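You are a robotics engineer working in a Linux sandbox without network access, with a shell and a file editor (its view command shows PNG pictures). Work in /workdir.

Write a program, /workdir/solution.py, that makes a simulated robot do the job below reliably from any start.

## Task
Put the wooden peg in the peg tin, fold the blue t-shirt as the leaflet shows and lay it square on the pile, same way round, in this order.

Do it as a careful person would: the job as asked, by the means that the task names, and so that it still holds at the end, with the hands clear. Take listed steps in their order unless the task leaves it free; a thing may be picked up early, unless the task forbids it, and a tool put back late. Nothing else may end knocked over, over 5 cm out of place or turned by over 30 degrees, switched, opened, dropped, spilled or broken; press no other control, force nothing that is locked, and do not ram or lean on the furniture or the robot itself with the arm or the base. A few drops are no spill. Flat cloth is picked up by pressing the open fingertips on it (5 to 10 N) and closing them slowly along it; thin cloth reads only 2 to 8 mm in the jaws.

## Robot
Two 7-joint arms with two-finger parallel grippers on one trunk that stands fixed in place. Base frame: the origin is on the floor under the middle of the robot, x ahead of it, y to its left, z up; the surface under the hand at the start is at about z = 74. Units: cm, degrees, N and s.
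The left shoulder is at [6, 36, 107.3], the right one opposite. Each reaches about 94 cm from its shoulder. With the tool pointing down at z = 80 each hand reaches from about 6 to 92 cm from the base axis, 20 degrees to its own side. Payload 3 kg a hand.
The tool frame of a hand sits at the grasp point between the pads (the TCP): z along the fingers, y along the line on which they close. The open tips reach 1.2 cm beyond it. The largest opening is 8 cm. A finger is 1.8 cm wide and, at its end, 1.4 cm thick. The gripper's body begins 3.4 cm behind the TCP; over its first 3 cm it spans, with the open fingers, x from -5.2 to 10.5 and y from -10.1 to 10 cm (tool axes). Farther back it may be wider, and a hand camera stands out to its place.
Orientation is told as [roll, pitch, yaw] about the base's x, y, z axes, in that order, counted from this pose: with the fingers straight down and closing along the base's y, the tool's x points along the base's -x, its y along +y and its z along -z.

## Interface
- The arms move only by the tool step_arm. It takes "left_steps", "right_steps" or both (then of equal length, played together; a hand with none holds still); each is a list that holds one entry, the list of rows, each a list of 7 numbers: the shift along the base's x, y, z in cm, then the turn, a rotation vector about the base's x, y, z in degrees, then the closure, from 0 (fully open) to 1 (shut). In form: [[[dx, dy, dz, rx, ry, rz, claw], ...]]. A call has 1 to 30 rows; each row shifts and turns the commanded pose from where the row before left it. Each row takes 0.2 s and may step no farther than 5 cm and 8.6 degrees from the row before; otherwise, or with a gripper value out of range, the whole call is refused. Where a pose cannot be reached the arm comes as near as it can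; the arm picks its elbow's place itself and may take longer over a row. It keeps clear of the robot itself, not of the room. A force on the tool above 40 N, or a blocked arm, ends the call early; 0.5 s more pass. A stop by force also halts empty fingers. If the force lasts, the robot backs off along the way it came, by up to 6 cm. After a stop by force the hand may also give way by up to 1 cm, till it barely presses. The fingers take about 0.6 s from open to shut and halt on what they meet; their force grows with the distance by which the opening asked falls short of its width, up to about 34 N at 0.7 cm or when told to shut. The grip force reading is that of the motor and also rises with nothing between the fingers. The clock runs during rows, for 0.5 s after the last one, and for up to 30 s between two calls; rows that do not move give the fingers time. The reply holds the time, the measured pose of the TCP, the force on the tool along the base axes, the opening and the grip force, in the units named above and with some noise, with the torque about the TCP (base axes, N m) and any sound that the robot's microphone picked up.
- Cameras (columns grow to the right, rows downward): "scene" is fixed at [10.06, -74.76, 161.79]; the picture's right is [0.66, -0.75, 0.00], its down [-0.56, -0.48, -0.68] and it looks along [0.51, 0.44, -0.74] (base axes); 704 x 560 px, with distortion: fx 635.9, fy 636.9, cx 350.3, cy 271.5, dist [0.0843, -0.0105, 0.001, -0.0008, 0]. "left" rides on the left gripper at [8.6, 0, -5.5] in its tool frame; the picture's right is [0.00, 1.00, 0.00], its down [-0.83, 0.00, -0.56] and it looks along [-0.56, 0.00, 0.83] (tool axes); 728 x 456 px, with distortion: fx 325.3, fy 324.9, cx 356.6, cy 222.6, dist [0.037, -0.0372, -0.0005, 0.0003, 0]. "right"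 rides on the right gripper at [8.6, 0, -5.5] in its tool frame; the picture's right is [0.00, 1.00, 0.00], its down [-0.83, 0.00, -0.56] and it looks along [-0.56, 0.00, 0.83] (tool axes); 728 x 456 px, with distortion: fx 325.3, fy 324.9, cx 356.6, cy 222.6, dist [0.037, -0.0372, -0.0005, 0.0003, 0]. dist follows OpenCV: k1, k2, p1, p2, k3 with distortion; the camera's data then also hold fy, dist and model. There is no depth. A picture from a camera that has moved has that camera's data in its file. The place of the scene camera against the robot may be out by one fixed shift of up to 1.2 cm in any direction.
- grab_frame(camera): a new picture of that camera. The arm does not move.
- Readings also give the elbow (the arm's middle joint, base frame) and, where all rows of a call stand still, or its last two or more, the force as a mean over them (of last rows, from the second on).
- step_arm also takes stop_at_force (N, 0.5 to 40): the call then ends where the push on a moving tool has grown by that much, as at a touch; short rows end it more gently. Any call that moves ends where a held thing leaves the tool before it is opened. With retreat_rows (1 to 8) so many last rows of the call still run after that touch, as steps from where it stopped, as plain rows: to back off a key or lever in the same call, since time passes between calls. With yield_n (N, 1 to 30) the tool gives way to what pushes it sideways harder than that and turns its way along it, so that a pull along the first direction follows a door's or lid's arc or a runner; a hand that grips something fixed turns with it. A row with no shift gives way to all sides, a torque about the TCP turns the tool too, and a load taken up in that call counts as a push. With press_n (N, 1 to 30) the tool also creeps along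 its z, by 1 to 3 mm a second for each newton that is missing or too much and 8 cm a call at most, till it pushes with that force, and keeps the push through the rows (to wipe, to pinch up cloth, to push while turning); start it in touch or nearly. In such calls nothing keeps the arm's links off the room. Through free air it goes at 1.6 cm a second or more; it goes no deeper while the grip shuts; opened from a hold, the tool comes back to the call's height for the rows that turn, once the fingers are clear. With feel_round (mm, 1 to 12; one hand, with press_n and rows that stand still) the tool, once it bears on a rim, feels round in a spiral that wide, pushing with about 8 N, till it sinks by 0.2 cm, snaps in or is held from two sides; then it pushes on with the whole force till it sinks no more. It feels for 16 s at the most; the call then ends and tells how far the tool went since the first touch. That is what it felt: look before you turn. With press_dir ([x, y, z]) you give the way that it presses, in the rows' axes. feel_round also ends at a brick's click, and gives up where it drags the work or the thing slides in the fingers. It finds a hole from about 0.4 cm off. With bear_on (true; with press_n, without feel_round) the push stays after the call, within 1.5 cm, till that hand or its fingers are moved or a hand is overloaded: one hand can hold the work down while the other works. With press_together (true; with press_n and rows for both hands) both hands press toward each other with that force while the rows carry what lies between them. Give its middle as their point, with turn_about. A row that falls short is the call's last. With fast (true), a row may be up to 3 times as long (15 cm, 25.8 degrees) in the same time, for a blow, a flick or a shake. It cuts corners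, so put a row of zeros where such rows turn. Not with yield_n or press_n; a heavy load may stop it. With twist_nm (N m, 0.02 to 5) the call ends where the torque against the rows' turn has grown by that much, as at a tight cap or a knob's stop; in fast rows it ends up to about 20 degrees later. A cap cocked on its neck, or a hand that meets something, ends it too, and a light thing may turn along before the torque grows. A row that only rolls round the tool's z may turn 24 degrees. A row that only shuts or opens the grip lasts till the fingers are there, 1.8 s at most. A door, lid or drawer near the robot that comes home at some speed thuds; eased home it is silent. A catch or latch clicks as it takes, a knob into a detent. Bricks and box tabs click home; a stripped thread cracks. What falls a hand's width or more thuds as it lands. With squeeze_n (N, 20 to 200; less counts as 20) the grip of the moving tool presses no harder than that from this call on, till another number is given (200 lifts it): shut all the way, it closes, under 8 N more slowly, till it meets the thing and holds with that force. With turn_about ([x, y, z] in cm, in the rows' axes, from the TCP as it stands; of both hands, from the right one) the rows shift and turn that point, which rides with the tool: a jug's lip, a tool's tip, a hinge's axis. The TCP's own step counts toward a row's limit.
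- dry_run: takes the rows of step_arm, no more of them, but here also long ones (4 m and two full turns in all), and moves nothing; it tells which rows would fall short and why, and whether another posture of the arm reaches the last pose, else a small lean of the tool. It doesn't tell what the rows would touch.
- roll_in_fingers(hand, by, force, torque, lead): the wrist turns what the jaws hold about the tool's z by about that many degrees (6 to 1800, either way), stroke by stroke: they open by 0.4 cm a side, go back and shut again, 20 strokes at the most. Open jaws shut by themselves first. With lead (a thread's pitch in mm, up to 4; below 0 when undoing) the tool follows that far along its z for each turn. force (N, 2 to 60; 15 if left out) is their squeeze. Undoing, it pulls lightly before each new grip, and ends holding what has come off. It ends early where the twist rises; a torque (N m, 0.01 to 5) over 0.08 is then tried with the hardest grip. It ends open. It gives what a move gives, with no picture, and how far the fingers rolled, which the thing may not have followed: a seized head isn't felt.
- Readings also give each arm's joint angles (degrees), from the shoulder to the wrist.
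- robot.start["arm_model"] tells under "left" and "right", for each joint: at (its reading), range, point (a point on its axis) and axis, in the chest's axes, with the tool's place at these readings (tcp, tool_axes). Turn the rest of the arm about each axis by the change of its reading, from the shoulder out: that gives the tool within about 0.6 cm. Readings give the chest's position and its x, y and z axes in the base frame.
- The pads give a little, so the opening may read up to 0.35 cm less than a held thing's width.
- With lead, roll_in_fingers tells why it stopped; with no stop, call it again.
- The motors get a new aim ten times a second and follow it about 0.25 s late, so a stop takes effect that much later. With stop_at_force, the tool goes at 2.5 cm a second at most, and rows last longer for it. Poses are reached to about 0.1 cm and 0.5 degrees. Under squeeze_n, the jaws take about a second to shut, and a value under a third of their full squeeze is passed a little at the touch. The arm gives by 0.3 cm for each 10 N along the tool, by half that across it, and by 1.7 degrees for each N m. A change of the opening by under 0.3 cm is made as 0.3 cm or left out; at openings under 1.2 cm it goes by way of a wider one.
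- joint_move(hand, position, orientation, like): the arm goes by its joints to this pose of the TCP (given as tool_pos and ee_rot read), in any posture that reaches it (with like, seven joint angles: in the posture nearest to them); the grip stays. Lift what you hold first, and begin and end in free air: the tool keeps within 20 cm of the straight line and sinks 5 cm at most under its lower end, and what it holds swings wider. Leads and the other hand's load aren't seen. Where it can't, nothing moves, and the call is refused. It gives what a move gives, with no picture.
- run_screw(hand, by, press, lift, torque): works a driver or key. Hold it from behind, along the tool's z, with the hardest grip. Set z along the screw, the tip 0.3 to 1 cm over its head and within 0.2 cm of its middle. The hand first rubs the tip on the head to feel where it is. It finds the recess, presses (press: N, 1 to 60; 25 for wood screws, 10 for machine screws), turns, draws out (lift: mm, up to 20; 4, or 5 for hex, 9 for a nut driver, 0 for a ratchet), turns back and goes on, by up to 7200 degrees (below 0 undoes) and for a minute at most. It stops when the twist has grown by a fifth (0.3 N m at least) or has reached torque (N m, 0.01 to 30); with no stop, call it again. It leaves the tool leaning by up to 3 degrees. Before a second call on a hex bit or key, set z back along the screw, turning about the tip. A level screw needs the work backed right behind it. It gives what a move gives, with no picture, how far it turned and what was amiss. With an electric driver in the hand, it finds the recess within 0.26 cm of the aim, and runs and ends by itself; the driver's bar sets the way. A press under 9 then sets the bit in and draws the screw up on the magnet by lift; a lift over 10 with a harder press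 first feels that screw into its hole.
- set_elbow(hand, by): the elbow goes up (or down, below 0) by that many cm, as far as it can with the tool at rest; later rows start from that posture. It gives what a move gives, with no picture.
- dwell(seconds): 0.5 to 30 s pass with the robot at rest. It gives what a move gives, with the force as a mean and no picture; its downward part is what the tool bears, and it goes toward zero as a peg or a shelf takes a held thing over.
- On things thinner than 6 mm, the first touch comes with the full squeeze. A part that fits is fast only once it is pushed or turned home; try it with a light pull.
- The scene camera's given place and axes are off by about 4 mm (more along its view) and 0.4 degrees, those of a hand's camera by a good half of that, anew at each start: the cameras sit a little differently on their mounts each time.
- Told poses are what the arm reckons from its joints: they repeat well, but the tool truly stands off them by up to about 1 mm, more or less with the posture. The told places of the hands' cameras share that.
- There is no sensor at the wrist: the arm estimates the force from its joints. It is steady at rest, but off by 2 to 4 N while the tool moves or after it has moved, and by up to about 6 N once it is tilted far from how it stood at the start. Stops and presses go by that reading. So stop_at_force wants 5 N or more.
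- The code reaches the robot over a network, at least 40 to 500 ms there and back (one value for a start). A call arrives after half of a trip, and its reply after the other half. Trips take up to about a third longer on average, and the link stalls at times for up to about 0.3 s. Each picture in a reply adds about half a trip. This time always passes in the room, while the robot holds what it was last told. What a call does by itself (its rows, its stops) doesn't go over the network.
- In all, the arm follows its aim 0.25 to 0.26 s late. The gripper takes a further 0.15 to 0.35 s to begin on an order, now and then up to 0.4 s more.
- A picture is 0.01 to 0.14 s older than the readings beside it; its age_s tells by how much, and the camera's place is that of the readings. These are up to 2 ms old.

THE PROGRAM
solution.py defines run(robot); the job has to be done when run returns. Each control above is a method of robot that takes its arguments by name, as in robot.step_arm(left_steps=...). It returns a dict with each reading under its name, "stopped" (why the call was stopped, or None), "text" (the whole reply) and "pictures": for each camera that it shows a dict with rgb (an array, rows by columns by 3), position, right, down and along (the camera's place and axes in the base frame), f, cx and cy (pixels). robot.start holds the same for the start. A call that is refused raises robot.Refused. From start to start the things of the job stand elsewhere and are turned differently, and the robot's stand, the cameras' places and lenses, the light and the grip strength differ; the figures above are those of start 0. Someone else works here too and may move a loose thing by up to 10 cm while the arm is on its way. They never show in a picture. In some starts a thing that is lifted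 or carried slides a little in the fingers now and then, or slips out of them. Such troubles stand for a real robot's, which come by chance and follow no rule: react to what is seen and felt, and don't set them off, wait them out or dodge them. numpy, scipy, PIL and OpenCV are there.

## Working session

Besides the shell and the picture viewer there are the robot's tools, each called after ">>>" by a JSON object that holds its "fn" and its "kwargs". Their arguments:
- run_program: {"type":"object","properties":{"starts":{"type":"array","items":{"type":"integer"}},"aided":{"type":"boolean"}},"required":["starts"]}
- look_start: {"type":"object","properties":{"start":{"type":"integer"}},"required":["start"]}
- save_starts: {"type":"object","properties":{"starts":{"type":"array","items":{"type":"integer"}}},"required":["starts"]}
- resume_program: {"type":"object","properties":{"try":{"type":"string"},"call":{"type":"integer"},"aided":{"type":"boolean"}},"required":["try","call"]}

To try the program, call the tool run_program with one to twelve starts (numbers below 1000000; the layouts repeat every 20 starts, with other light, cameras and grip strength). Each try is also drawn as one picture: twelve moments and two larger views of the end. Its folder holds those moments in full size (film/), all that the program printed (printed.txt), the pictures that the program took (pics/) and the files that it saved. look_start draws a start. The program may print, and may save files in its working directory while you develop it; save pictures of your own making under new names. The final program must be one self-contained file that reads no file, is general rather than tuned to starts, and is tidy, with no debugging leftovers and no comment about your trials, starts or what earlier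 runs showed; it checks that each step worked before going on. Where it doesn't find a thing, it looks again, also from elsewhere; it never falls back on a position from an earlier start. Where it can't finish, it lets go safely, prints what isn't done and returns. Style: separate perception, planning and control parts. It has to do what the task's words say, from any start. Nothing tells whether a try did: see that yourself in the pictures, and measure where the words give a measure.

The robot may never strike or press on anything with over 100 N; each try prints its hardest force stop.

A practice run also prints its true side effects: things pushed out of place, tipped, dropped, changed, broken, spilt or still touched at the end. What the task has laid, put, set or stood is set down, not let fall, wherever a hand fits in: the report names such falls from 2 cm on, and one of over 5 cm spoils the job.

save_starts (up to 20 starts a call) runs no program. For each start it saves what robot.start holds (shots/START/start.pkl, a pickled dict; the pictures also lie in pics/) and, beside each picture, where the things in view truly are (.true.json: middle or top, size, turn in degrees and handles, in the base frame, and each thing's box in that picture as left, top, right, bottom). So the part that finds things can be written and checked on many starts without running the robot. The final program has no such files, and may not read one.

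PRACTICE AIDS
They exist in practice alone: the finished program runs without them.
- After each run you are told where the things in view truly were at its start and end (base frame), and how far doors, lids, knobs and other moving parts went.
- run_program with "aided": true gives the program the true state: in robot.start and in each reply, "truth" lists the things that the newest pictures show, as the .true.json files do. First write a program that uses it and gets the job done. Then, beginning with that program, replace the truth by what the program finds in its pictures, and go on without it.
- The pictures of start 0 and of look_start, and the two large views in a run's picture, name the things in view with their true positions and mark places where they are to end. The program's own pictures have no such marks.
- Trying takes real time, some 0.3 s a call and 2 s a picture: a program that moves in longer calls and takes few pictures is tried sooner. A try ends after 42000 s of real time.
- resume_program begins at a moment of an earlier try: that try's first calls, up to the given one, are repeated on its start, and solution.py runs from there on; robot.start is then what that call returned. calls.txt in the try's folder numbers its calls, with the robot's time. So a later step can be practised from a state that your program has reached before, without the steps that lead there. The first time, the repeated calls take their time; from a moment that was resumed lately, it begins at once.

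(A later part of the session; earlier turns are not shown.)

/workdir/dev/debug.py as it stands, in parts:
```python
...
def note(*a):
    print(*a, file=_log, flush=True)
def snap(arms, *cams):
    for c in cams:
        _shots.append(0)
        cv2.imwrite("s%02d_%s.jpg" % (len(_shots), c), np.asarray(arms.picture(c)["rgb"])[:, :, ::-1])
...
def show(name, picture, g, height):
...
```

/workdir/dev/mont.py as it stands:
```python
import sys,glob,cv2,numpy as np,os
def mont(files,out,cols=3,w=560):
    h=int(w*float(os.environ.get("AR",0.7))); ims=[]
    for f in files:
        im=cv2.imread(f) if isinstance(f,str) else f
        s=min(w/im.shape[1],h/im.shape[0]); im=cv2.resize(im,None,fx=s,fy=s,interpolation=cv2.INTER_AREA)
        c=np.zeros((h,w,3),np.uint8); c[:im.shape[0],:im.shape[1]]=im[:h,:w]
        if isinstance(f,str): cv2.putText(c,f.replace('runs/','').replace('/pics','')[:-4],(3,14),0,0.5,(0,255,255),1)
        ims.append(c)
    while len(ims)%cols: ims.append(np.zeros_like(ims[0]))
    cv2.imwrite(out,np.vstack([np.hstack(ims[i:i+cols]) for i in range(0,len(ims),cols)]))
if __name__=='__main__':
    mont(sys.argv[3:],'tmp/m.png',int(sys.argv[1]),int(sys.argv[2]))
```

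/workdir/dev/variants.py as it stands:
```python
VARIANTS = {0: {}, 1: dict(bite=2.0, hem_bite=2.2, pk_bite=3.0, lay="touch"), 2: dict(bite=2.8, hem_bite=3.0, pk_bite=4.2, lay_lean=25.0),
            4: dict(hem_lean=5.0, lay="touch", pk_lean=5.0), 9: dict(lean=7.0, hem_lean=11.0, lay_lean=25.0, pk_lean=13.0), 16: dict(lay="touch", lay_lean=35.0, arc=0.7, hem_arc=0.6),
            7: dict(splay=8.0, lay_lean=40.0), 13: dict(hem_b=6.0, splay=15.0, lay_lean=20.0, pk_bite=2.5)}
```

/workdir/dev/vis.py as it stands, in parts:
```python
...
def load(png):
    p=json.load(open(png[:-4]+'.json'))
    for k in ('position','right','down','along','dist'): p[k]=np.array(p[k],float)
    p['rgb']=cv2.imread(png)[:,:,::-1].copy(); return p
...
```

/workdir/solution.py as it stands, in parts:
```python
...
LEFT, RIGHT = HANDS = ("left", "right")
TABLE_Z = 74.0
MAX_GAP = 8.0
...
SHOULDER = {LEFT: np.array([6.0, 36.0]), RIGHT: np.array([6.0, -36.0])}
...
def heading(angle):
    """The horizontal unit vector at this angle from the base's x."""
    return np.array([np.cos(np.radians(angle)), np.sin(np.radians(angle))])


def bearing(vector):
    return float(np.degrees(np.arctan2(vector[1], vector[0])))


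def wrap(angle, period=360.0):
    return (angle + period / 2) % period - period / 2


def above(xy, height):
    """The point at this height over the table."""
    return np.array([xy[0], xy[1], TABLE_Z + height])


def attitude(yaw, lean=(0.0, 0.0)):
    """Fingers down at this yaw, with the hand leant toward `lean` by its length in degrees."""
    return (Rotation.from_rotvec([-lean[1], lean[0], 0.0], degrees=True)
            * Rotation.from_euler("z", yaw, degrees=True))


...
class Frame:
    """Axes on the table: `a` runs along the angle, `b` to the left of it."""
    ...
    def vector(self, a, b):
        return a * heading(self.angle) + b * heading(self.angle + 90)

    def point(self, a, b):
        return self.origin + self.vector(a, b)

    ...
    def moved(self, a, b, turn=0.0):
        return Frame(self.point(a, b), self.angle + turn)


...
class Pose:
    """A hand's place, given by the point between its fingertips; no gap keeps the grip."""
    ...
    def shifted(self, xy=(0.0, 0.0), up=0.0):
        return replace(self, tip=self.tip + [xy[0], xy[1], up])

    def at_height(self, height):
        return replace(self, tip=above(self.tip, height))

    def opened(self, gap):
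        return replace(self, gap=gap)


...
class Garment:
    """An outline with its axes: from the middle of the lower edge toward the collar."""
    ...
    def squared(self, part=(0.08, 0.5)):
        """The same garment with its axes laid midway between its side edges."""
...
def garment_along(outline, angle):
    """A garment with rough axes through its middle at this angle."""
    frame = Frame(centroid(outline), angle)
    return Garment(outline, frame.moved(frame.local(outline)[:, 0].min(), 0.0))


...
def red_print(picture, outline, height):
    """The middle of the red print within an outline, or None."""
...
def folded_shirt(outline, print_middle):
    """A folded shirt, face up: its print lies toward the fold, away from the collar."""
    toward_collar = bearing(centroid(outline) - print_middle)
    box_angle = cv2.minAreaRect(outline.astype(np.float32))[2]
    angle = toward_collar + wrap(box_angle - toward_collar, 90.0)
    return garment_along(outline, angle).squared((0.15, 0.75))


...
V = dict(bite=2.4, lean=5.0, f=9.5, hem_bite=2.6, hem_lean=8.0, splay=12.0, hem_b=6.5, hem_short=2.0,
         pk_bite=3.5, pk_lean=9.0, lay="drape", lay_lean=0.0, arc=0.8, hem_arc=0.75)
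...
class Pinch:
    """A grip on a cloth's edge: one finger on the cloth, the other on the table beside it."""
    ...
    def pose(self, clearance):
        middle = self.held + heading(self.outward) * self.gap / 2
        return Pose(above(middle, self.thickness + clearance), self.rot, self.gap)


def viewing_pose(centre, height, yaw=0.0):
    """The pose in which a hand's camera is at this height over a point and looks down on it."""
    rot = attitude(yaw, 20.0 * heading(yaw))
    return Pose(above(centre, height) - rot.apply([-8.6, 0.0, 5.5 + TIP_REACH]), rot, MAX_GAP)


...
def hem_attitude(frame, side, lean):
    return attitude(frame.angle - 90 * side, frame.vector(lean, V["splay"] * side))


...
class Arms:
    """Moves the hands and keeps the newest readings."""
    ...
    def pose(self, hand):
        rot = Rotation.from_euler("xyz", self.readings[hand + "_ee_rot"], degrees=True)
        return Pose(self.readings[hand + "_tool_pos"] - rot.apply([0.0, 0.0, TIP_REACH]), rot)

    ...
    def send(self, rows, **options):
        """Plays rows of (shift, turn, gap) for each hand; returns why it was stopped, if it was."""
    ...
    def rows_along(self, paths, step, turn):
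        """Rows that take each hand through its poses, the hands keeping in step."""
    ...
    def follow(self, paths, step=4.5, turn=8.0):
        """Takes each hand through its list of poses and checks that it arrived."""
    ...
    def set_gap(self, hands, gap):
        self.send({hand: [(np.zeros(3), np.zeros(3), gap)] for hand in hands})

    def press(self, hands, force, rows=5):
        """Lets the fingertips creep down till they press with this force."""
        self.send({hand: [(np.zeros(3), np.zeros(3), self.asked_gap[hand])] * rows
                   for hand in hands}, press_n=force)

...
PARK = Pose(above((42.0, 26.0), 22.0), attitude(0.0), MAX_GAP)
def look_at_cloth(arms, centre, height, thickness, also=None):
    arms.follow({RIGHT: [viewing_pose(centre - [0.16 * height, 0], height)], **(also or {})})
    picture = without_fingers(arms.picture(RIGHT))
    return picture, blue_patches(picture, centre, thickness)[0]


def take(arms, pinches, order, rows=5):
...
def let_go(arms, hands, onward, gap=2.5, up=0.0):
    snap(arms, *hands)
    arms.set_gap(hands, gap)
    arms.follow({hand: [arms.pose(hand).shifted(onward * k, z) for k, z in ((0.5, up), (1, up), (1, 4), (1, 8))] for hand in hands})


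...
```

```bash
cd /workdir && nproc && free -g && python3 - <<'E'
import pickle,numpy as np
s=pickle.load(open('shots/0/start.pkl','rb'))
print(s.keys()); import pprint; pprint.pprint(s['arm_model'],width=200,compact=True)
E
cat dev/vis.py; cat runs/008_start2/calls.txt | tail -50 | cut -c1-150
```

```text
2
               total        used        free      shared  buff/cache   available
Mem:               3           0           3           0           0           3
Swap:              0           0           0
dict_keys(['stopped', 'text', 't', 'left_tool_pos', 'left_ee_rot', 'left_wrist_force', 'left_ft_torque', 'left_finger_gap', 'left_finger_force', 'left_joint angles', 'left_elbow', 'right_tool_pos', 'right_ee_rot', 'right_wrist_force', 'right_ft_torque', 'right_finger_gap', 'right_finger_force', 'right_joint angles', 'right_elbow', 'chest position', 'chest axes', 'pictures', 'arm_model'])
{'left': {'at': [10.01, -7.77, 6.98, 128.51, 1.07, 59.23, 16.56],
          'axis': [[0.0, 0.0, -1.0], [0.1738, 0.9848, 0.0], [0.1331, -0.0235, -0.9908], [0.291, 0.9566, 0.0164], [-0.8242, 0.242, 0.5119], [0.2819, 0.9594, 0.0004], [0.0002, -0.0005, 1.0]],
          'point': [[6.0, 36.0, 0.0], [6.0, 36.0, 0.0], [1.8, 36.74, 31.31], [9.61, 34.34, 32.42], [45.27, 23.71, 19.84], [45.27, 23.71, 19.84], [53.71, 21.24, 9.14]],
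          'range': [[-164.0, 164.0], [-99.0, 99.0], [-164.0, 164.0], [6.0, 174.0], [-164.0, 164.0], [-33.0, 179.0], [-209.0, 119.0]],
          'slides': [False, False, False, False, False, False, False],
          'tcp': [53.71, 21.24, -0.86],
          'tool_axes': [[-1.0, -0.0033, 0.0002], [-0.0033, 1.0, 0.0005], [-0.0002, 0.0005, -1.0]]},
 'right': {'at': [9.9, -3.01, 4.78, 130.14, 0.33, 52.88, 14.42],
           'axis': [[0.0, 0.0, 1.0], [-0.1719, 0.9851, 0.0], [-0.0518, -0.009, 0.9986], [-0.2533, 0.9674, -0.0044], [0.7719, 0.1993, -0.6037], [-0.2499, 0.9683, 0.0002], [-0.0003, 0.0001, -1.0]],
           'point': [[6.0, -36.0, 0.0], [6.0, -36.0, 0.0], [4.36, -36.29, 31.56], [12.33, -34.2, 31.99], [46.79, -25.25, 15.38], [46.79, -25.25, 15.38], [55.3, -23.05, 4.68]],
           'range': [[-164.0, 164.0], [-99.0, 99.0], [-164.0, 164.0], [6.0, 174.0], [-164.0, 164.0], [-33.0, 179.0], [-209.0, 119.0]],
           'slides': [False, False, False, False, False, False, False],
           'tcp': [55.3, -23.05, -5.32],
           'tool_axes': [[-1.0, -0.001, 0.0003], [-0.001, 1.0, 0.0001], [-0.0003, 0.0001, -1.0]]}}
import json,cv2,numpy as np,pickle
def load(png):
    p=json.load(open(png[:-4]+'.json'))
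    for k in ('position','right','down','along','dist'): p[k]=np.array(p[k],float)
    p['rgb']=cv2.imread(png)[:,:,::-1].copy(); return p
def project(p,X):
    d=X-p['position']; z=d@p['along']; z=np.maximum(z,1e-3); x=d@p['right']/z; y=d@p['down']/z
    k1,k2,p1,p2,k3=p['dist']; r2=np.minimum(x*x+y*y,2.2); k=1+k1*r2+k2*r2**2+k3*r2**3
    return np.stack([p['f']*(x*k+2*p1*x*y+p2*(r2+2*x*x))+p['cx'],p['fy']*(y*k+p1*(r2+2*y*y)+2*p2*x*y)+p['cy']],-1)
def ortho(p,o,u,ar,br,z,s=10):
    """rows: a decreasing downward; cols: b decreasing rightward"""
    v=np.array([-u[1],u[0]])
    a=ar[1]-np.arange(int((ar[1]-ar[0])*s))/s; b=br[1]-np.arange(int((br[1]-br[0])*s))/s
    xy=np.array(o)+a[:,None,None]*np.array(u)+b[None,:,None]*v
    uv=project(p,np.concatenate([xy,np.full(xy.shape[:2]+(1,),z)],-1)).astype(np.float32)
    return cv2.remap(p['rgb'],uv[...,0],uv[...,1],cv2.INTER_LINEAR)
def grid(im,ar,br,s=10,st=5):
    im=im.copy(); ov=im.copy()
    for a in range(-200,200,st):
        if ar[0]<=a<=ar[1]: y=int((ar[1]-a)*s); cv2.line(ov,(0,y),(im.shape[1],y),(255,255,255),1); 
        if br[0]<=a<=br[1]: x=int((br[1]-a)*s); cv2.line(ov,(x,0),(x,im.shape[0]),(255,255,255),1)
    im=cv2.addWeighted(im,.75,ov,.25,0)
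    for a in range(-200,200,st*2):
        if ar[0]<=a<=ar[1]: cv2.putText(im,str(a),(0,int((ar[1]-a)*s)),0,.4,(255,255,0))
        if br[0]<=a<=br[1]: cv2.putText(im,str(a),(int((br[1]-a)*s),10),0,.4,(255,255,0))
    return im
79 119.2 s step_arm
80 119.3 s grab_frame
81 119.6 s grab_frame
82 122.2 s step_arm
83 122.3 s grab_frame
84 122.4 s grab_frame
85 126.9 s step_arm
86 127.0 s grab_frame
87 127.1 s grab_frame
88 130.3 s step_arm
89 130.4 s grab_frame
90 130.5 s grab_frame
91 131.7 s step_arm
92 133.3 s step_arm
93 134.7 s step_arm
94 137.8 s step_arm
95 137.9 s grab_frame
96 138.2 s grab_frame
97 142.2 s step_arm
98 144.0 s step_arm
99 149.4 s step_arm
100 150.9 s step_arm
101 154.2 s step_arm
102 154.3 s grab_frame
103 154.5 s grab_frame
104 156.3 s step_arm
105 157.3 s step_arm
106 157.3 s grab_frame
107 159.0 s step_arm
108 161.0 s step_arm
109 161.1 s grab_frame
110 163.9 s step_arm
111 164.0 s grab_frame
112 165.8 s step_arm
113 165.9 s grab_frame
114 166.0 s grab_frame
115 167.7 s step_arm
116 167.8 s grab_frame
117 167.9 s grab_frame
118 169.1 s step_arm
119 169.2 s grab_frame
120 170.8 s step_arm
121 170.9 s grab_frame
122 171.0 s grab_frame
123 172.3 s step_arm
124 173.6 s step_arm
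125 176.0 s step_arm
126 176.1 s grab_frame
127 176.4 s grab_frame
128 176.5 s grab_frame
```

```bash
cd /workdir && cat > dev/flip3.py <<'E'

def truth(robot):
    for t in robot.grab_frame(camera="right").get("truth", []):
        if "shirt" in t["name"] and "leaf" not in t["name"]: note({k: v for k, v in t.items() if k in ("name", "centre", "yaw", "top_z", "own_corners", "neck")})

def twist(arms, c0, c1, yaw0, turn, base=0.0, force=4.0):
    p = Pose(above(c0, base + 8), attitude(yaw0), 8.0)
    arms.follow({RIGHT: [p.at_height(base + 14), p.at_height(base + 4.5), p.at_height(base + 1.6)]})
    arms.press((RIGHT,), force, 6)
    z = arms.pose(RIGHT).tip[2] - TABLE_Z
    arms.send(arms.rows_along({RIGHT: [Pose(above(c0 + (c1 - c0) * k, z), attitude(yaw0 + turn * k)) for k in np.linspace(0, 1, 5)[1:]]}, 1.6, 7), press_n=force)
    arms.follow({RIGHT: [arms.pose(RIGHT).shifted(up=k) for k in (1.5, 4, 9)]})

def arc(c, s, turn):
    chord = s * np.sinc(turn / 360)
    return Frame(c.origin + chord * heading(c.angle + 90 + turn / 2), c.angle + turn)

def push(arms, c, s, turn, lean):
    side = np.sign(s)
    def P(f, off, z): return Pose(above(f.point(0, -side * (9.3 + 0.8 + off)), z), attitude(f.angle + 90, f.vector(0, -side * lean)), 8.0)
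    z = 0.6 + 0.01 * lean
    arms.follow({RIGHT: [P(c, 2.5, 14), P(c, 2.5, 4), P(c, 2.5, 2), P(c, 2.5, z)]})
    snap(arms, RIGHT, "scene")
    arms.follow({RIGHT: [P(arc(c, s * k, turn * k), 0, z) for k in np.linspace(0, 1, 25)]}, step=1.3)
    snap(arms, RIGHT, "scene")
    e = arc(c, s, turn)
    arms.follow({RIGHT: [P(e, 2.5, z + 0.5), P(e, 4, 14)]})
    return e

def flip_test(robot):
    arms = Arms(robot)
    f = Frame(np.array([56.77, -13.75]), 4.6); L = 22.5
    home = Frame(np.array([39.72, -62.83]), -18.3).moved(11, 0); top = 4.2
    at = np.array([52.0, -12.0])
    twist(arms, f.point(L / 2, 0), at, -80, 187)
    arms.follow({RIGHT: [Pose(above(at, 20), attitude(30))]})
    picture, outline = look_at_cloth(arms, at + [4, 0], 38, 1.3)
    packet = garment_along(outline, 184).squared((0.15, 0.75)); show("twisted", picture, packet, 1.3); truth(robot)
    s, turn = 28.0, 28.0
    dock = push(arms, home, s, turn, 0.0); note("dock", dock)
    picture, outline = look_at_cloth(arms, dock.origin + [4, 0], 40, 3.4)
    pile = folded_shirt(outline, red_print(picture, outline, 3.4)); show("docked", picture, pile, 3.4); truth(robot)
    L, bite = packet.length, 3.2
    f = packet.frame.moved(0, 0, -180)
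    sides = ((LEFT, 1), (RIGHT, -1))
    pinches = {hand: Pinch(f.point(0, 6.5 * side), f.angle, bite, 2.4, hem_attitude(f, side, 6)) for hand, side in sides}
    arms.follow({hand: [pinches[hand].pose(12.0).shifted(f.vector(0, 6 * side)).opened(MAX_GAP)] for hand, side in sides})
    pinches = take(arms, pinches, (), 7)
    hang = L - bite + 3.0
    g = pile.frame.moved(pile.length / 2, 0)
    def both(pts): return {hand: [Pose(above(q.point(0, 6.5 * side), z), attitude(q.angle - 90 * side, q.vector(lean, (12 + (more if side > 0 else 0)) * side))) for q, z, lean, more in pts] for hand, side in sides}
    pts = [(f.moved(-bite - 0.45 * hang * k ** 1.5, 0), 0.6 + (hang + 1) * k, 6 * (1 - k), 0) for k in np.linspace(0, 1, 8)[1:]]
    q0, q1 = pts[-1][0], g.moved(13.0, 0)
    for k in (1 - np.cos(np.linspace(0, np.pi, 11)[1:])) / 2:
        pts.append((Frame(q0.origin + (q1.origin - q0.origin) * k, q0.angle + (q1.angle - q0.angle) * k), hang + 1 + (top + 0.0) * min(1, 4 * k ** 0.8), 0, 10 * k))
    a1 = -11.3 + 2.0
    for part in np.linspace(0, 1, 15)[1:]:
        cos, sin = heading(90 * part)
        pts.append((g.moved(13 + (a1 - 13) * (0.2 * sin + 0.8 * part), 0), top + 2.0 + (hang - 1) * (0.2 * cos + 0.8 * (1 - part)), -12 * part, 10 * (1 - part)))
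    arms.follow(both(pts), step=4.8)
    let_go(arms, HANDS, g.vector(-4.0, 0), 3.5, 0.8)
    arms.follow({LEFT: [arms.pose(LEFT).shifted((0, 18), 8)]})
    picture, outline = look_at_cloth(arms, dock.origin + [4, 0], 40, 4.6, {LEFT: [PARK]})
    show("laid", picture, Garment(outline, pile.frame), 5.2); truth(robot); snap(arms, "scene")
    push(arms, g, -s, -turn, 35.0)
    picture, outline = look_at_cloth(arms, home.origin + [4, 0], 40, 4.6)
    show("end", picture, Garment(outline, home.moved(-11, 0)), 5.2); truth(robot); snap(arms, "scene")
_run = flip_test
VARIANTS = {}
E
cat src/*.py dev/debug.py dev/flip3.py > solution.py; python3 -c "import solution"
```

```text
(no output)
```

>>> {"fn": "resume_program", "kwargs": {"try": "006_start2", "call": 73, "aided": true}}

```text
start 2: the program ran to its end; ended at 181 s after 44 calls; force stops 1, the hardest at 40 N; side effects: sr pile was pushed out of place; picture: runs/009_start2/film.png
truly, at the start (base frame, cm): wooden peg middle [37.3, 8.0, 74.8], turned 110.0 degrees; peg tin middle [67.5, 10.2, 76.5], turned 12.0 degrees; blue t-shirt middle [48.5, -26.3, 74.2], its own corners (two of the hem, then the upper outer ends) [[25.7, -43.4, 74.2], [25.0, -10.1, 74.2], [59.5, -0.8, 74.3], [60.5, -51.3, 74.3]], the middle of its top edge [68.8, -25.9, 74.2], 100% lying open; t-shirt leaflet middle [80.7, -59.9, 87.3], turned -87.0 degrees; folded blue t-shirt middle [50.5, -66.4, 77.1], turned -109.0 degrees
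truly, at the end (base frame, cm): wooden peg middle [37.3, 8.0, 74.8], turned 110.0 degrees; blue t-shirt middle [49.3, -42.9, 79.4], its own corners (two of the hem, then the upper outer ends) [[57.2, -35.7, 78.3], [57.8, -47.7, 78.6], [54.3, -38.2, 80.0], [54.6, -46.5, 79.2]], the middle of its top edge [61.7, -42.6, 78.3], 30% lying open; folded blue t-shirt middle [52.5, -42.4, 77.1], turned -84.0 degrees; folded blue t-shirt middle [53.7, -42.1, 75.0], turned -85.0 degrees; t-shirt leaflet middle [80.7, -59.9, 87.3], turned -87.0 degrees
EXC JobError('stopped in row 8 (right hand): the force on the tool passed its limit at 40 N (the readings are from after the stop); the commanded pose is now the measured one')
```

```bash
cd /workdir && d=runs/009_start2; cut -c1-330 $d/log.txt | grep -v "^ *File\|^    "; python3 dev/mont.py 4 500 $d/s01* $d/s04* $d/s07* $d/s09* $d/s1[1-9]* $d/o*.jpg; ls $d/film
```

```text
layout 4 {}
t=114.3 flip_test/twist/follow | r [68.0, -12.9, 75.5] [0, 0, -80] F[0, 2, -2] gap 7.97 gf 0 q[60, 59, -46, 96, 54, 50, 71]
t=116.1 flip_test/twist/press | r [68.0, -12.9, 74.8] [0, 0, -80] F[-1, 0, 5] gap 8.00 gf 0 q[59, 60, -45, 95, 54, 50, 71]
t=122.4 run/flip_test/twist | r [52.1, -12.0, 74.8] [0, 0, 107] F[0, 0, 4] gap 8.00 gf 0 q[39, 31, -10, 131, 15, 19, -90]
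t=123.8 flip_test/twist/follow | r [51.9, -12.0, 83.6] [0, 0, 107] F[0, 3, -2] gap 7.97 gf 0 q[42, 18, -14, 134, 8, 30, -85]
t=126.4 run/flip_test/follow | r [52.1, -12.0, 94.0] [0, 0, 30] F[-1, 1, -2] gap 7.97 gf 0 q[51, 5, -23, 132, 3, 43, -4]
t=127.9 flip_test/look_at_cloth/follow | r [55.7, -12.0, 102.7] [0, 20, 0] F[-1, 2, -2] gap 7.97 gf 0 q[49, 16, -29, 102, 15, 83, 15]
SHOW twisted [ 63.07 -10.71] ang 184.3 len 22.82 left 9.57..9.18 right -9.58..-9.20 hemang 0.2
{'name': 'blue t-shirt', 'centre': [53.3, -11.6, 75.1], 'top_z': 77.3, 'own_corners': [[42.5, -8.8, 74.7], [42.9, -16.2, 74.7], [50.0, -7.0, 74.5], [50.4, -16.5, 74.9]], 'neck': [41.8, -12.3, 74.2]}
t=133.1 flip_test/push/follow | r [46.2, -78.4, 74.5] [0, 0, 72] F[0, 0, 0] gap 7.97 gf 0 q[-17, 42, -28, 115, 37, 31, -143]
t=139.4 flip_test/push/follow | r [53.9, -48.5, 74.7] [0, 0, 100] F[-2, -1, -2] gap 7.97 gf 0 q[10, 31, -20, 134, 32, 19, -138]
t=141.1 flip_test/push/follow | r [54.6, -52.5, 88.0] [0, 0, 100] F[0, 1, 0] gap 7.97 gf 0 q[19, 13, -37, 134, 14, 36, -128]
dock Frame(origin=array([ 52.24225605, -38.63974415]), angle=9.7)
t=144.3 flip_test/look_at_cloth/follow | r [55.6, -38.6, 104.7] [0, 20, 0] F[-1, -1, -3] gap 7.97 gf 0 q[36, 6, -40, 112, 2, 83, -5]
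SHOW docked [ 41.04 -40.82] ang 13.3 len 21.94 left 8.48..9.37 right -8.56..-9.32 hemang 0.5
{'name': 'blue t-shirt', 'centre': [53.3, -11.6, 75.1], 'top_z': 77.3, 'own_corners': [[42.5, -8.8, 74.7], [42.9, -16.2, 74.7], [50.0, -7.0, 74.5], [50.4, -16.5, 74.9]], 'neck': [41.8, -12.3, 74.2]}
{'name': 'folded blue t-shirt', 'centre': [52.0, -38.4, 77.1], 'yaw': -78.0}
{'name': 'folded blue t-shirt', 'centre': [53.2, -38.0, 75.0], 'yaw': -79.0}
t=147.8 run/flip_test/follow | l [61.0, 1.8, 88.4] [-6, -12, -85] F[0, -1, 0] gap 8.00 gf 0 q[10, 30, 20, 106, 4, 44, -61] | r [62.8, -23.3, 88.5] [6, -12, 94] F[0, -1, -2] gap 7.97 gf 0 q[31, 24, -23, 115, 28, 52, -104]
t=149.2 flip_test/take/follow | l [61.4, -4.4, 78.8] [-6, -12, -85] F[0, -2, -1] gap 8.00 gf 0 q[18, 46, 18, 96, 1, 38, -56] | r [62.4, -17.3, 78.9] [6, -12, 94] F[0, 1, 0] gap 7.97 gf 0 q[31, 35, -16, 112, 34, 43, -103]
edge offset left 0.1859375000000001
edge offset right -0.11406249999999973
t=151.0 flip_test/take/follow | l [61.6, -4.3, 76.0] [-6, -12, -85] F[0, -2, 0] gap 4.00 gf 0 q[18, 49, 18, 95, 0, 36, -56] | r [62.3, -17.3, 75.9] [6, -12, 94] F[0, 1, -2] gap 3.98 gf 0 q[31, 39, -15, 111, 37, 39, -106]
t=153.0 flip_test/take/press | l [61.5, -4.6, 74.8] [-6, -12, -85] F[1, 0, 5] gap 4.00 gf 0 q[19, 51, 17, 94, 0, 35, -56] | r [62.1, -17.1, 74.7] [6, -12, 94] F[0, 1, 4] gap 3.98 gf 0 q[31, 40, -14, 111, 37, 38, -106]
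t=155.8 flip_test/take/pinch | l [59.8, -4.8, 75.0] [-6, -12, -85] F[2, -1, 7] gap 0.70 gf 14 q[19, 49, 18, 98, 0, 32, -55] | r [60.5, -17.2, 74.8] [6, -12, 94] F[2, 0, 7] gap 0.75 gf 18 q[31, 38, -14, 115, 38, 37, -107]
t=163.4 run/flip_test/follow | l [41.0, -34.1, 80.0] [12, -12, -78] F[2, -1, 2] gap 0.65 gf 13 q[60, 55, 6, 76, -22, 36, 3] | r [44.0, -46.7, 80.0] [-12, -12, 104] F[-1, -1, 0] gap 0.72 gf 17 q[14, 12, -28, 153, 64, 24, -177]
t=164.9 flip_test/let_go/set_gap | l [41.0, -34.1, 79.8] [12, -12, -78] F[2, -2, 0] gap 3.45 gf 0 q[60, 55, 6, 76, -22, 36, 3] | r [44.0, -46.8, 79.9] [-12, -12, 104] F[-2, -1, 0] gap 3.52 gf 0 q[14, 12, -28, 153, 64, 24, -177]
t=167.0 flip_test/let_go/follow | l [37.2, -34.9, 87.8] [12, -12, -78] F[1, -1, 0] gap 3.48 gf 0 q[63, 46, 7, 81, -22, 42, 5] | r [40.2, -47.6, 87.9] [-12, -12, 104] F[0, 0, -2] gap 3.52 gf 0 q[7, -13, -31, 164, 23, 26, -148]
t=169.3 run/flip_test/follow | l [37.2, -17.0, 95.8] [12, -12, -78] F[2, -2, -1] gap 3.48 gf 0 q[52, 12, 9, 123, -19, 32, -1]
t=172.7 flip_test/look_at_cloth/follow | r [55.7, -38.5, 104.9] [0, 20, 0] F[0, 1, -2] gap 8.00 gf 0 q[-5, 5, 3, 112, -1, 84, -2] | l [41.9, 26.1, 96.0] [0, 0, 0] F[1, -2, 0] gap 8.00 gf 0 q[28, -23, -13, 158, -7, 44, 21]
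SHOW laid [ 41.04 -40.82] ang 13.3 len 22.05 left 9.57..9.84 right -9.02..-11.70 hemang 2.6
{'name': 'blue t-shirt', 'centre': [48.9, -39.2, 79.4], 'top_z': 81.8, 'own_corners': [[55.9, -31.2, 78.3], [57.9, -43.0, 78.6], [53.3, -34.0, 80.0], [54.5, -42.2, 79.3]], 'neck': [61.2, -37.5, 78.3]}
{'name': 'folded blue t-shirt', 'centre': [52.0, -38.4, 77.1], 'yaw': -78.0}
{'name': 'folded blue t-shirt', 'centre': [53.2, -38.0, 75.0], 'yaw': -79.0}
t=178.3 flip_test/push/follow | r [48.8, -26.1, 75.0] [0, 35, 104] F[1, 1, -2] gap 8.00 gf 0 q[9, 27, 12, 136, -66, 45, -24]
t=180.7 flip_test/push/follow | r [51.2, -33.0, 75.3] [0, 35, 98] F[0, 0, -4] gap 8.00 gf 0 q[4, 27, 8, 135, -67, 43, -26]
   !! ['stops so far: 1, the hardest at 40 N', 'stopped in row 8 (right hand): the force on the tool passed its limit at 40 N (the readings are from after the stop); the commanded pose is now the measured one']
Traceback (most recent call last):
<run_path>.JobError: stopped in row 8 (right hand): the force on the tool passed its limit at 40 N (the readings are from after the stop); the commanded pose is now the measured one

00_107s.png
01_114s.png
02_122s.png
03_133s.png
04_133s.png
05_140s.png
06_148s.png
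07_156s.png
08_165s.png
09_173s.png
10_179s.png
11_181s.png
```

View /workdir/tmp/m.png

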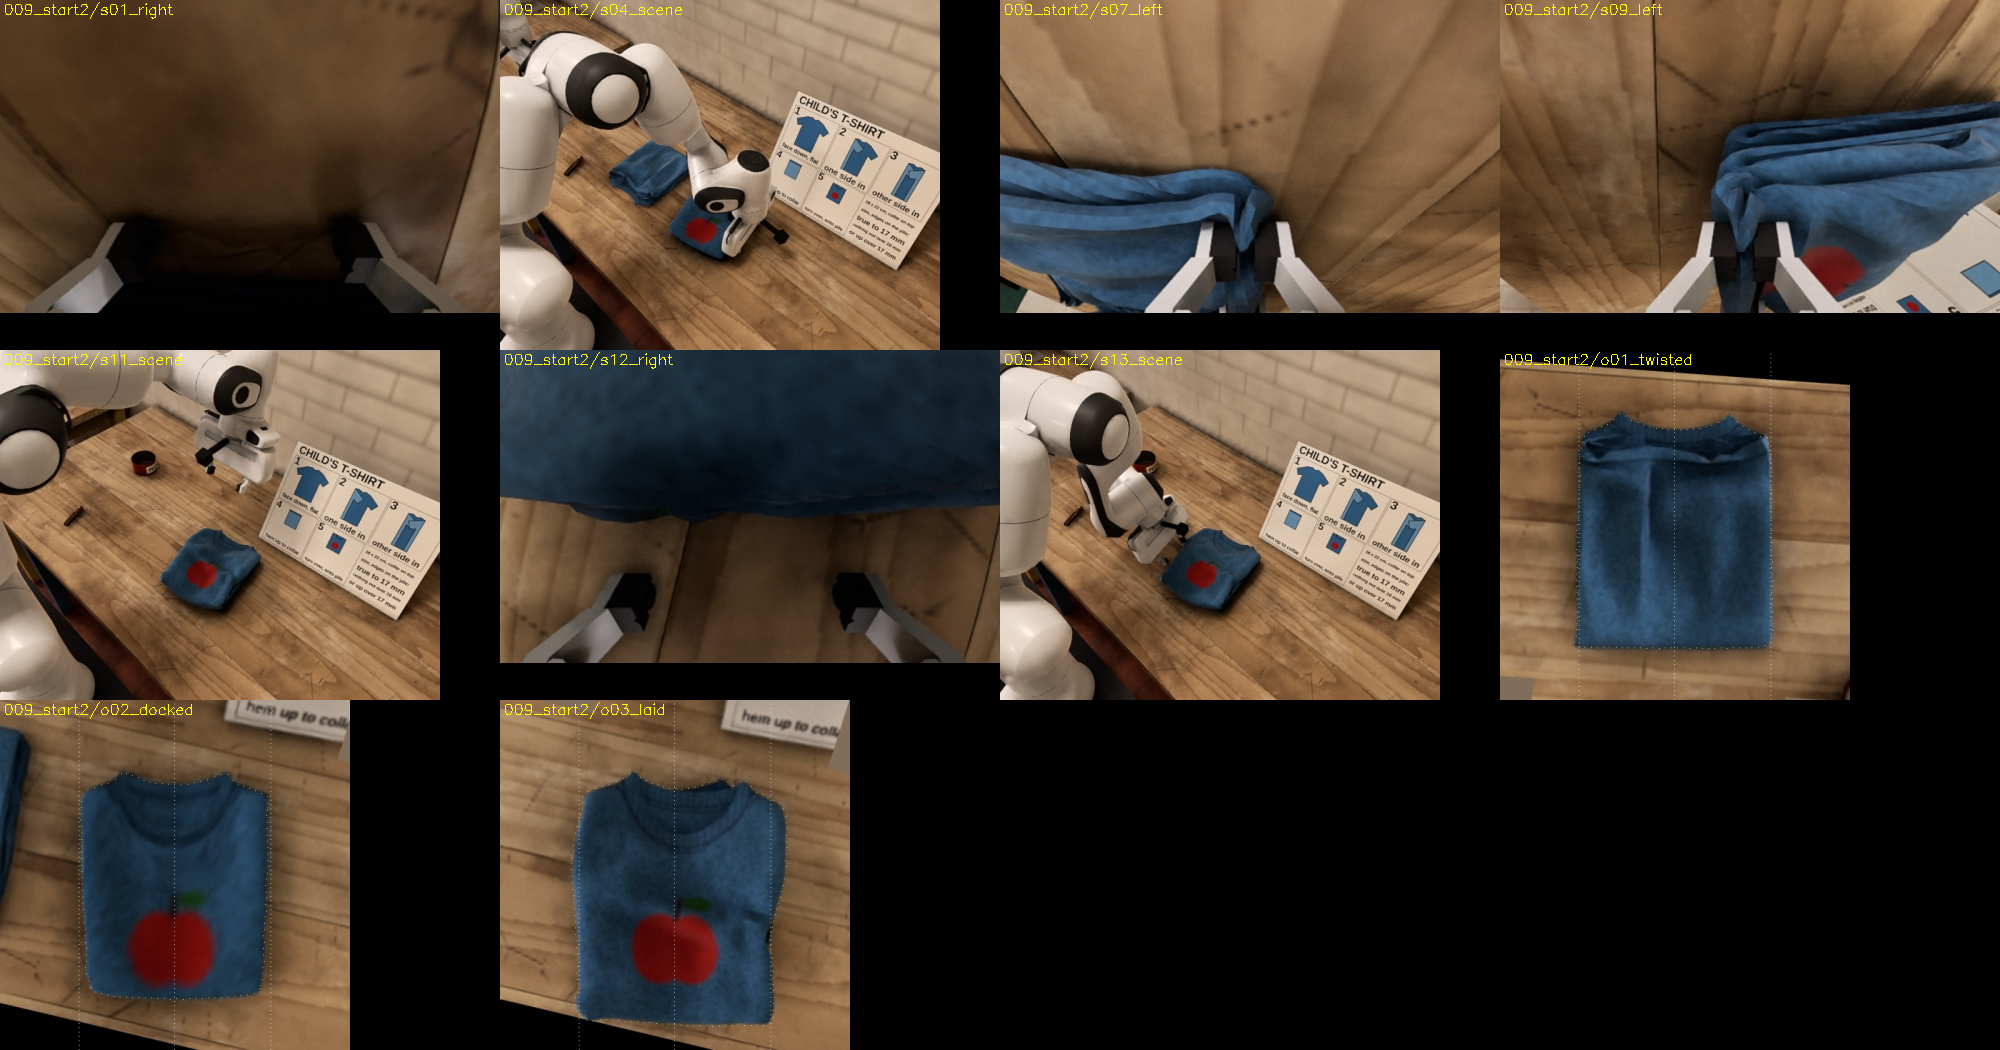

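```bash
cd /workdir && d=runs/009_start2; python3 - <<'E'
import cv2
im=cv2.imread('/workdir/runs/009_start2/film.png'); print(im.shape)
a=cv2.imread('/workdir/runs/009_start2/film/11_181s.png'); print(a.shape)
E
python3 dev/mont.py 2 900 $d/film/10* $d/film/11*
```

```text
(1000, 1280, 3)
(400, 640, 3)
```

View /workdir/runs/009_start2/film.png

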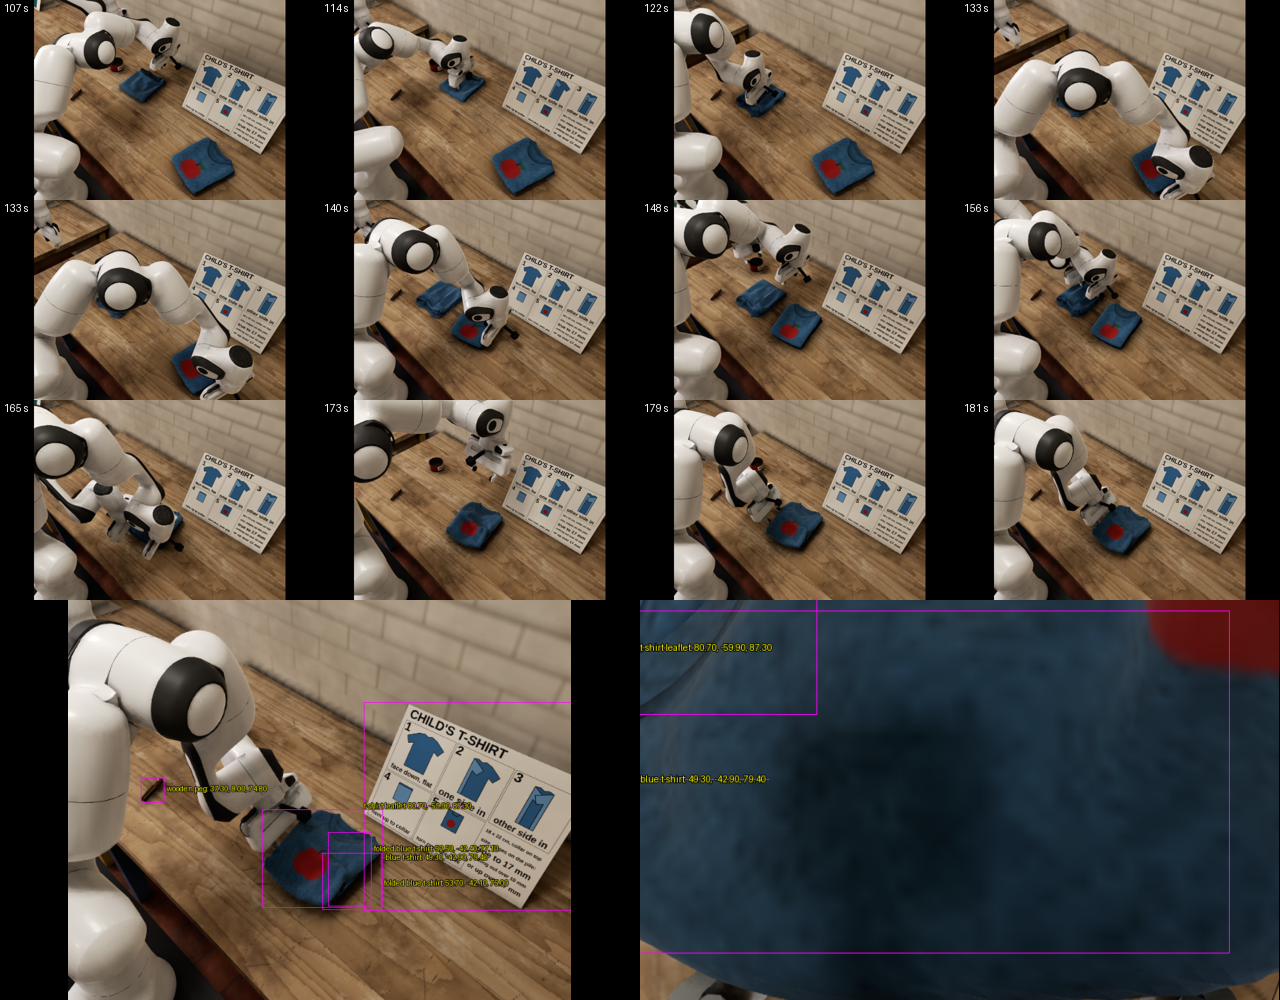

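```bash
cd /workdir && cp -r src src_v1 && cat > dev/peg1.py <<'E'

T = {}
def grab(arms, cam, name):
    r = arms.robot.grab_frame(camera=cam)
    for t in r.get("truth", []): T[t["name"] + (str(round(t["centre"][2])) if "folded" in t["name"] else "")] = t
    p = r["pictures"][cam]
    pickle.dump((p, dict(T)), open("p_%s.pkl" % name, "wb"))
    cv2.imwrite("s_%s.jpg" % name, np.asarray(p["rgb"])[:, :, ::-1])
    return p

def reach_margin(hand, pose):
    axis = pose.rot.apply([0.0, 0.0, 1.0])
    v = pose.tip + 21.9 * axis - np.append(SHOULDER[hand], 107.3)
    d = np.hypot(np.linalg.norm(np.cross(v, axis)) - 8.8, v @ axis)
    return min(d - 21.3, 71.9 - d)

def arc(c, s, turn):
    return Frame(c.origin + s * np.sinc(turn / 360) * heading(c.angle + 90 + turn / 2), c.angle + turn)

def push(arms, c, s, turn, lean, z):
    side = np.sign(s)
    def P(f, off, z): return Pose(above(f.point(0, -side * (9.1 + 0.8 + off)), z), attitude(f.angle + 90, f.vector(0, -side * lean)), 8.0)
    arms.follow({RIGHT: [P(c, 2.5, 14), P(c, 2.5, 4), P(c, 2.5, 2), P(c, 2.5, z)]})
    st = arms.send(arms.rows_along({RIGHT: [P(arc(c, s * k, turn * k), 0, z) for k in np.linspace(0, 1, 12)]}, 2.0, 8), stop_at_force=12.0)
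    note("PUSH", s, lean, z, st, arms.readings["right_wrist_force"], arms.readings["right_ft_torque"])
    grab(arms, "scene", "push%d" % side)
    e = arc(c, s, turn)
    arms.follow({RIGHT: [arms.pose(RIGHT).shifted(e.vector(0, -side * 2.5), 0.5), arms.pose(RIGHT).shifted(e.vector(0, -side * 4), 13)]})
    grab(arms, RIGHT, "pushed%d" % side); grab(arms, "scene", "pushedS%d" % side)
    note("want", e, [(t["centre"], t["yaw"] + 90) for k, t in T.items() if "folded" in k])
    return e

def test(robot):
    arms = Arms(robot)
    arms.follow({LEFT: [viewing_pose((42.0, 14.0), 48.0)], RIGHT: [viewing_pose((42.0, -32.0), 58.0)]})
    grab(arms, RIGHT, "survey"); grab(arms, LEFT, "surveyL")
    note("TRUTH", {k: (t["centre"], t.get("yaw")) for k, t in T.items()})
    peg = np.array(T["wooden peg"]["centre"][:2])
    hand = LEFT
    arms.follow({hand: [viewing_pose(peg - [3, 0], 26.0)]}); grab(arms, hand, "peg")
    peg = np.array(T["wooden peg"]["centre"][:2]); az = bearing(peg - SHOULDER[hand])
    yaw = az + wrap(T["wooden peg"]["yaw"] + 90 - az, 180)
    g = Pose(above(peg + 1.2 * heading(yaw), 0.45), attitude(yaw, 22 * heading(yaw)), 4.5)
    note("margins", reach_margin(hand, g), reach_margin(hand, g.at_height(8)))
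    arms.follow({hand: [g.at_height(8)]}); grab(arms, hand, "hover")
    note("peg now", T["wooden peg"]["centre"], peg)
    arms.follow({hand: [g.at_height(3), g.at_height(1.2), g]})
    arms.set_gap((hand,), 0.0); grab(arms, hand, "grip")
    tin = np.array(T["peg tin"]["centre"][:2])
    arms.follow({hand: [g.at_height(3).opened(None), g.at_height(12).opened(None), viewing_pose(tin - [1, 0], 28.0).opened(None)]}); grab(arms, hand, "tin")
    tin = np.array(T["peg tin"]["centre"][:2]); az = bearing(tin - SHOULDER[hand])
    def put(yaw, back):
        slope = 22 + V["put"]
        c, s = heading(slope)
        return Pose(above(tin + (-V["end"] + (5.3 + back) * c + 0.35 * s) * heading(yaw), 0.75 + (5.3 + back) * s - 0.35 * c), attitude(yaw, -V["put"] * heading(yaw)))
    yaw = max((0.0, az, az - 45, az - 90), key=lambda y: min(3.0, reach_margin(hand, put(y, 4).shifted(up=4))))
    arms.follow({hand: [put(yaw, 4).shifted(up=4)]}); grab(arms, hand, "over")
    note("tin now", T["peg tin"]["centre"], tin)
    arms.follow({hand: [put(yaw, 4).shifted(up=2)]})
    arms.send(arms.rows_along({hand: [put(yaw, 4), put(yaw, 0)]}, 1.0, 8), stop_at_force=6.0); grab(arms, hand, "in")
    note("in", T["wooden peg"], T["peg tin"]["centre"])
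    arms.set_gap((hand,), 3.0)
    arms.follow({hand: [arms.pose(hand).shifted(up=k) for k in (2, 9)] + [viewing_pose(tin - [2, 0], 26.0)]}); grab(arms, hand, "done")
    note("done", T["wooden peg"], T["peg tin"]["centre"])
    t = T["folded blue t-shirt77"]
    home = Frame(np.array(t["centre"][:2]), t["yaw"] + 90)
    if "plean" in V:
        e = push(arms, home, -8.0, 0.0, V["plean"], V["pz"])
_run = test
V.update(put=26.0, end=3.0)
VARIANTS = {k: dict(put=(26.0, 20.0, 15.0)[k % 3], end=(3.0, 3.3)[k % 2], plean=(35.0, 30.0, 25.0, 20.0)[k % 4], pz=(0.95, 0.7, 1.3)[k % 3]) for k in range(20)}
E
cat src/*.py dev/debug.py dev/variants.py dev/peg1.py > solution.py; python3 -c "import solution"
```

```text
(no output)
```

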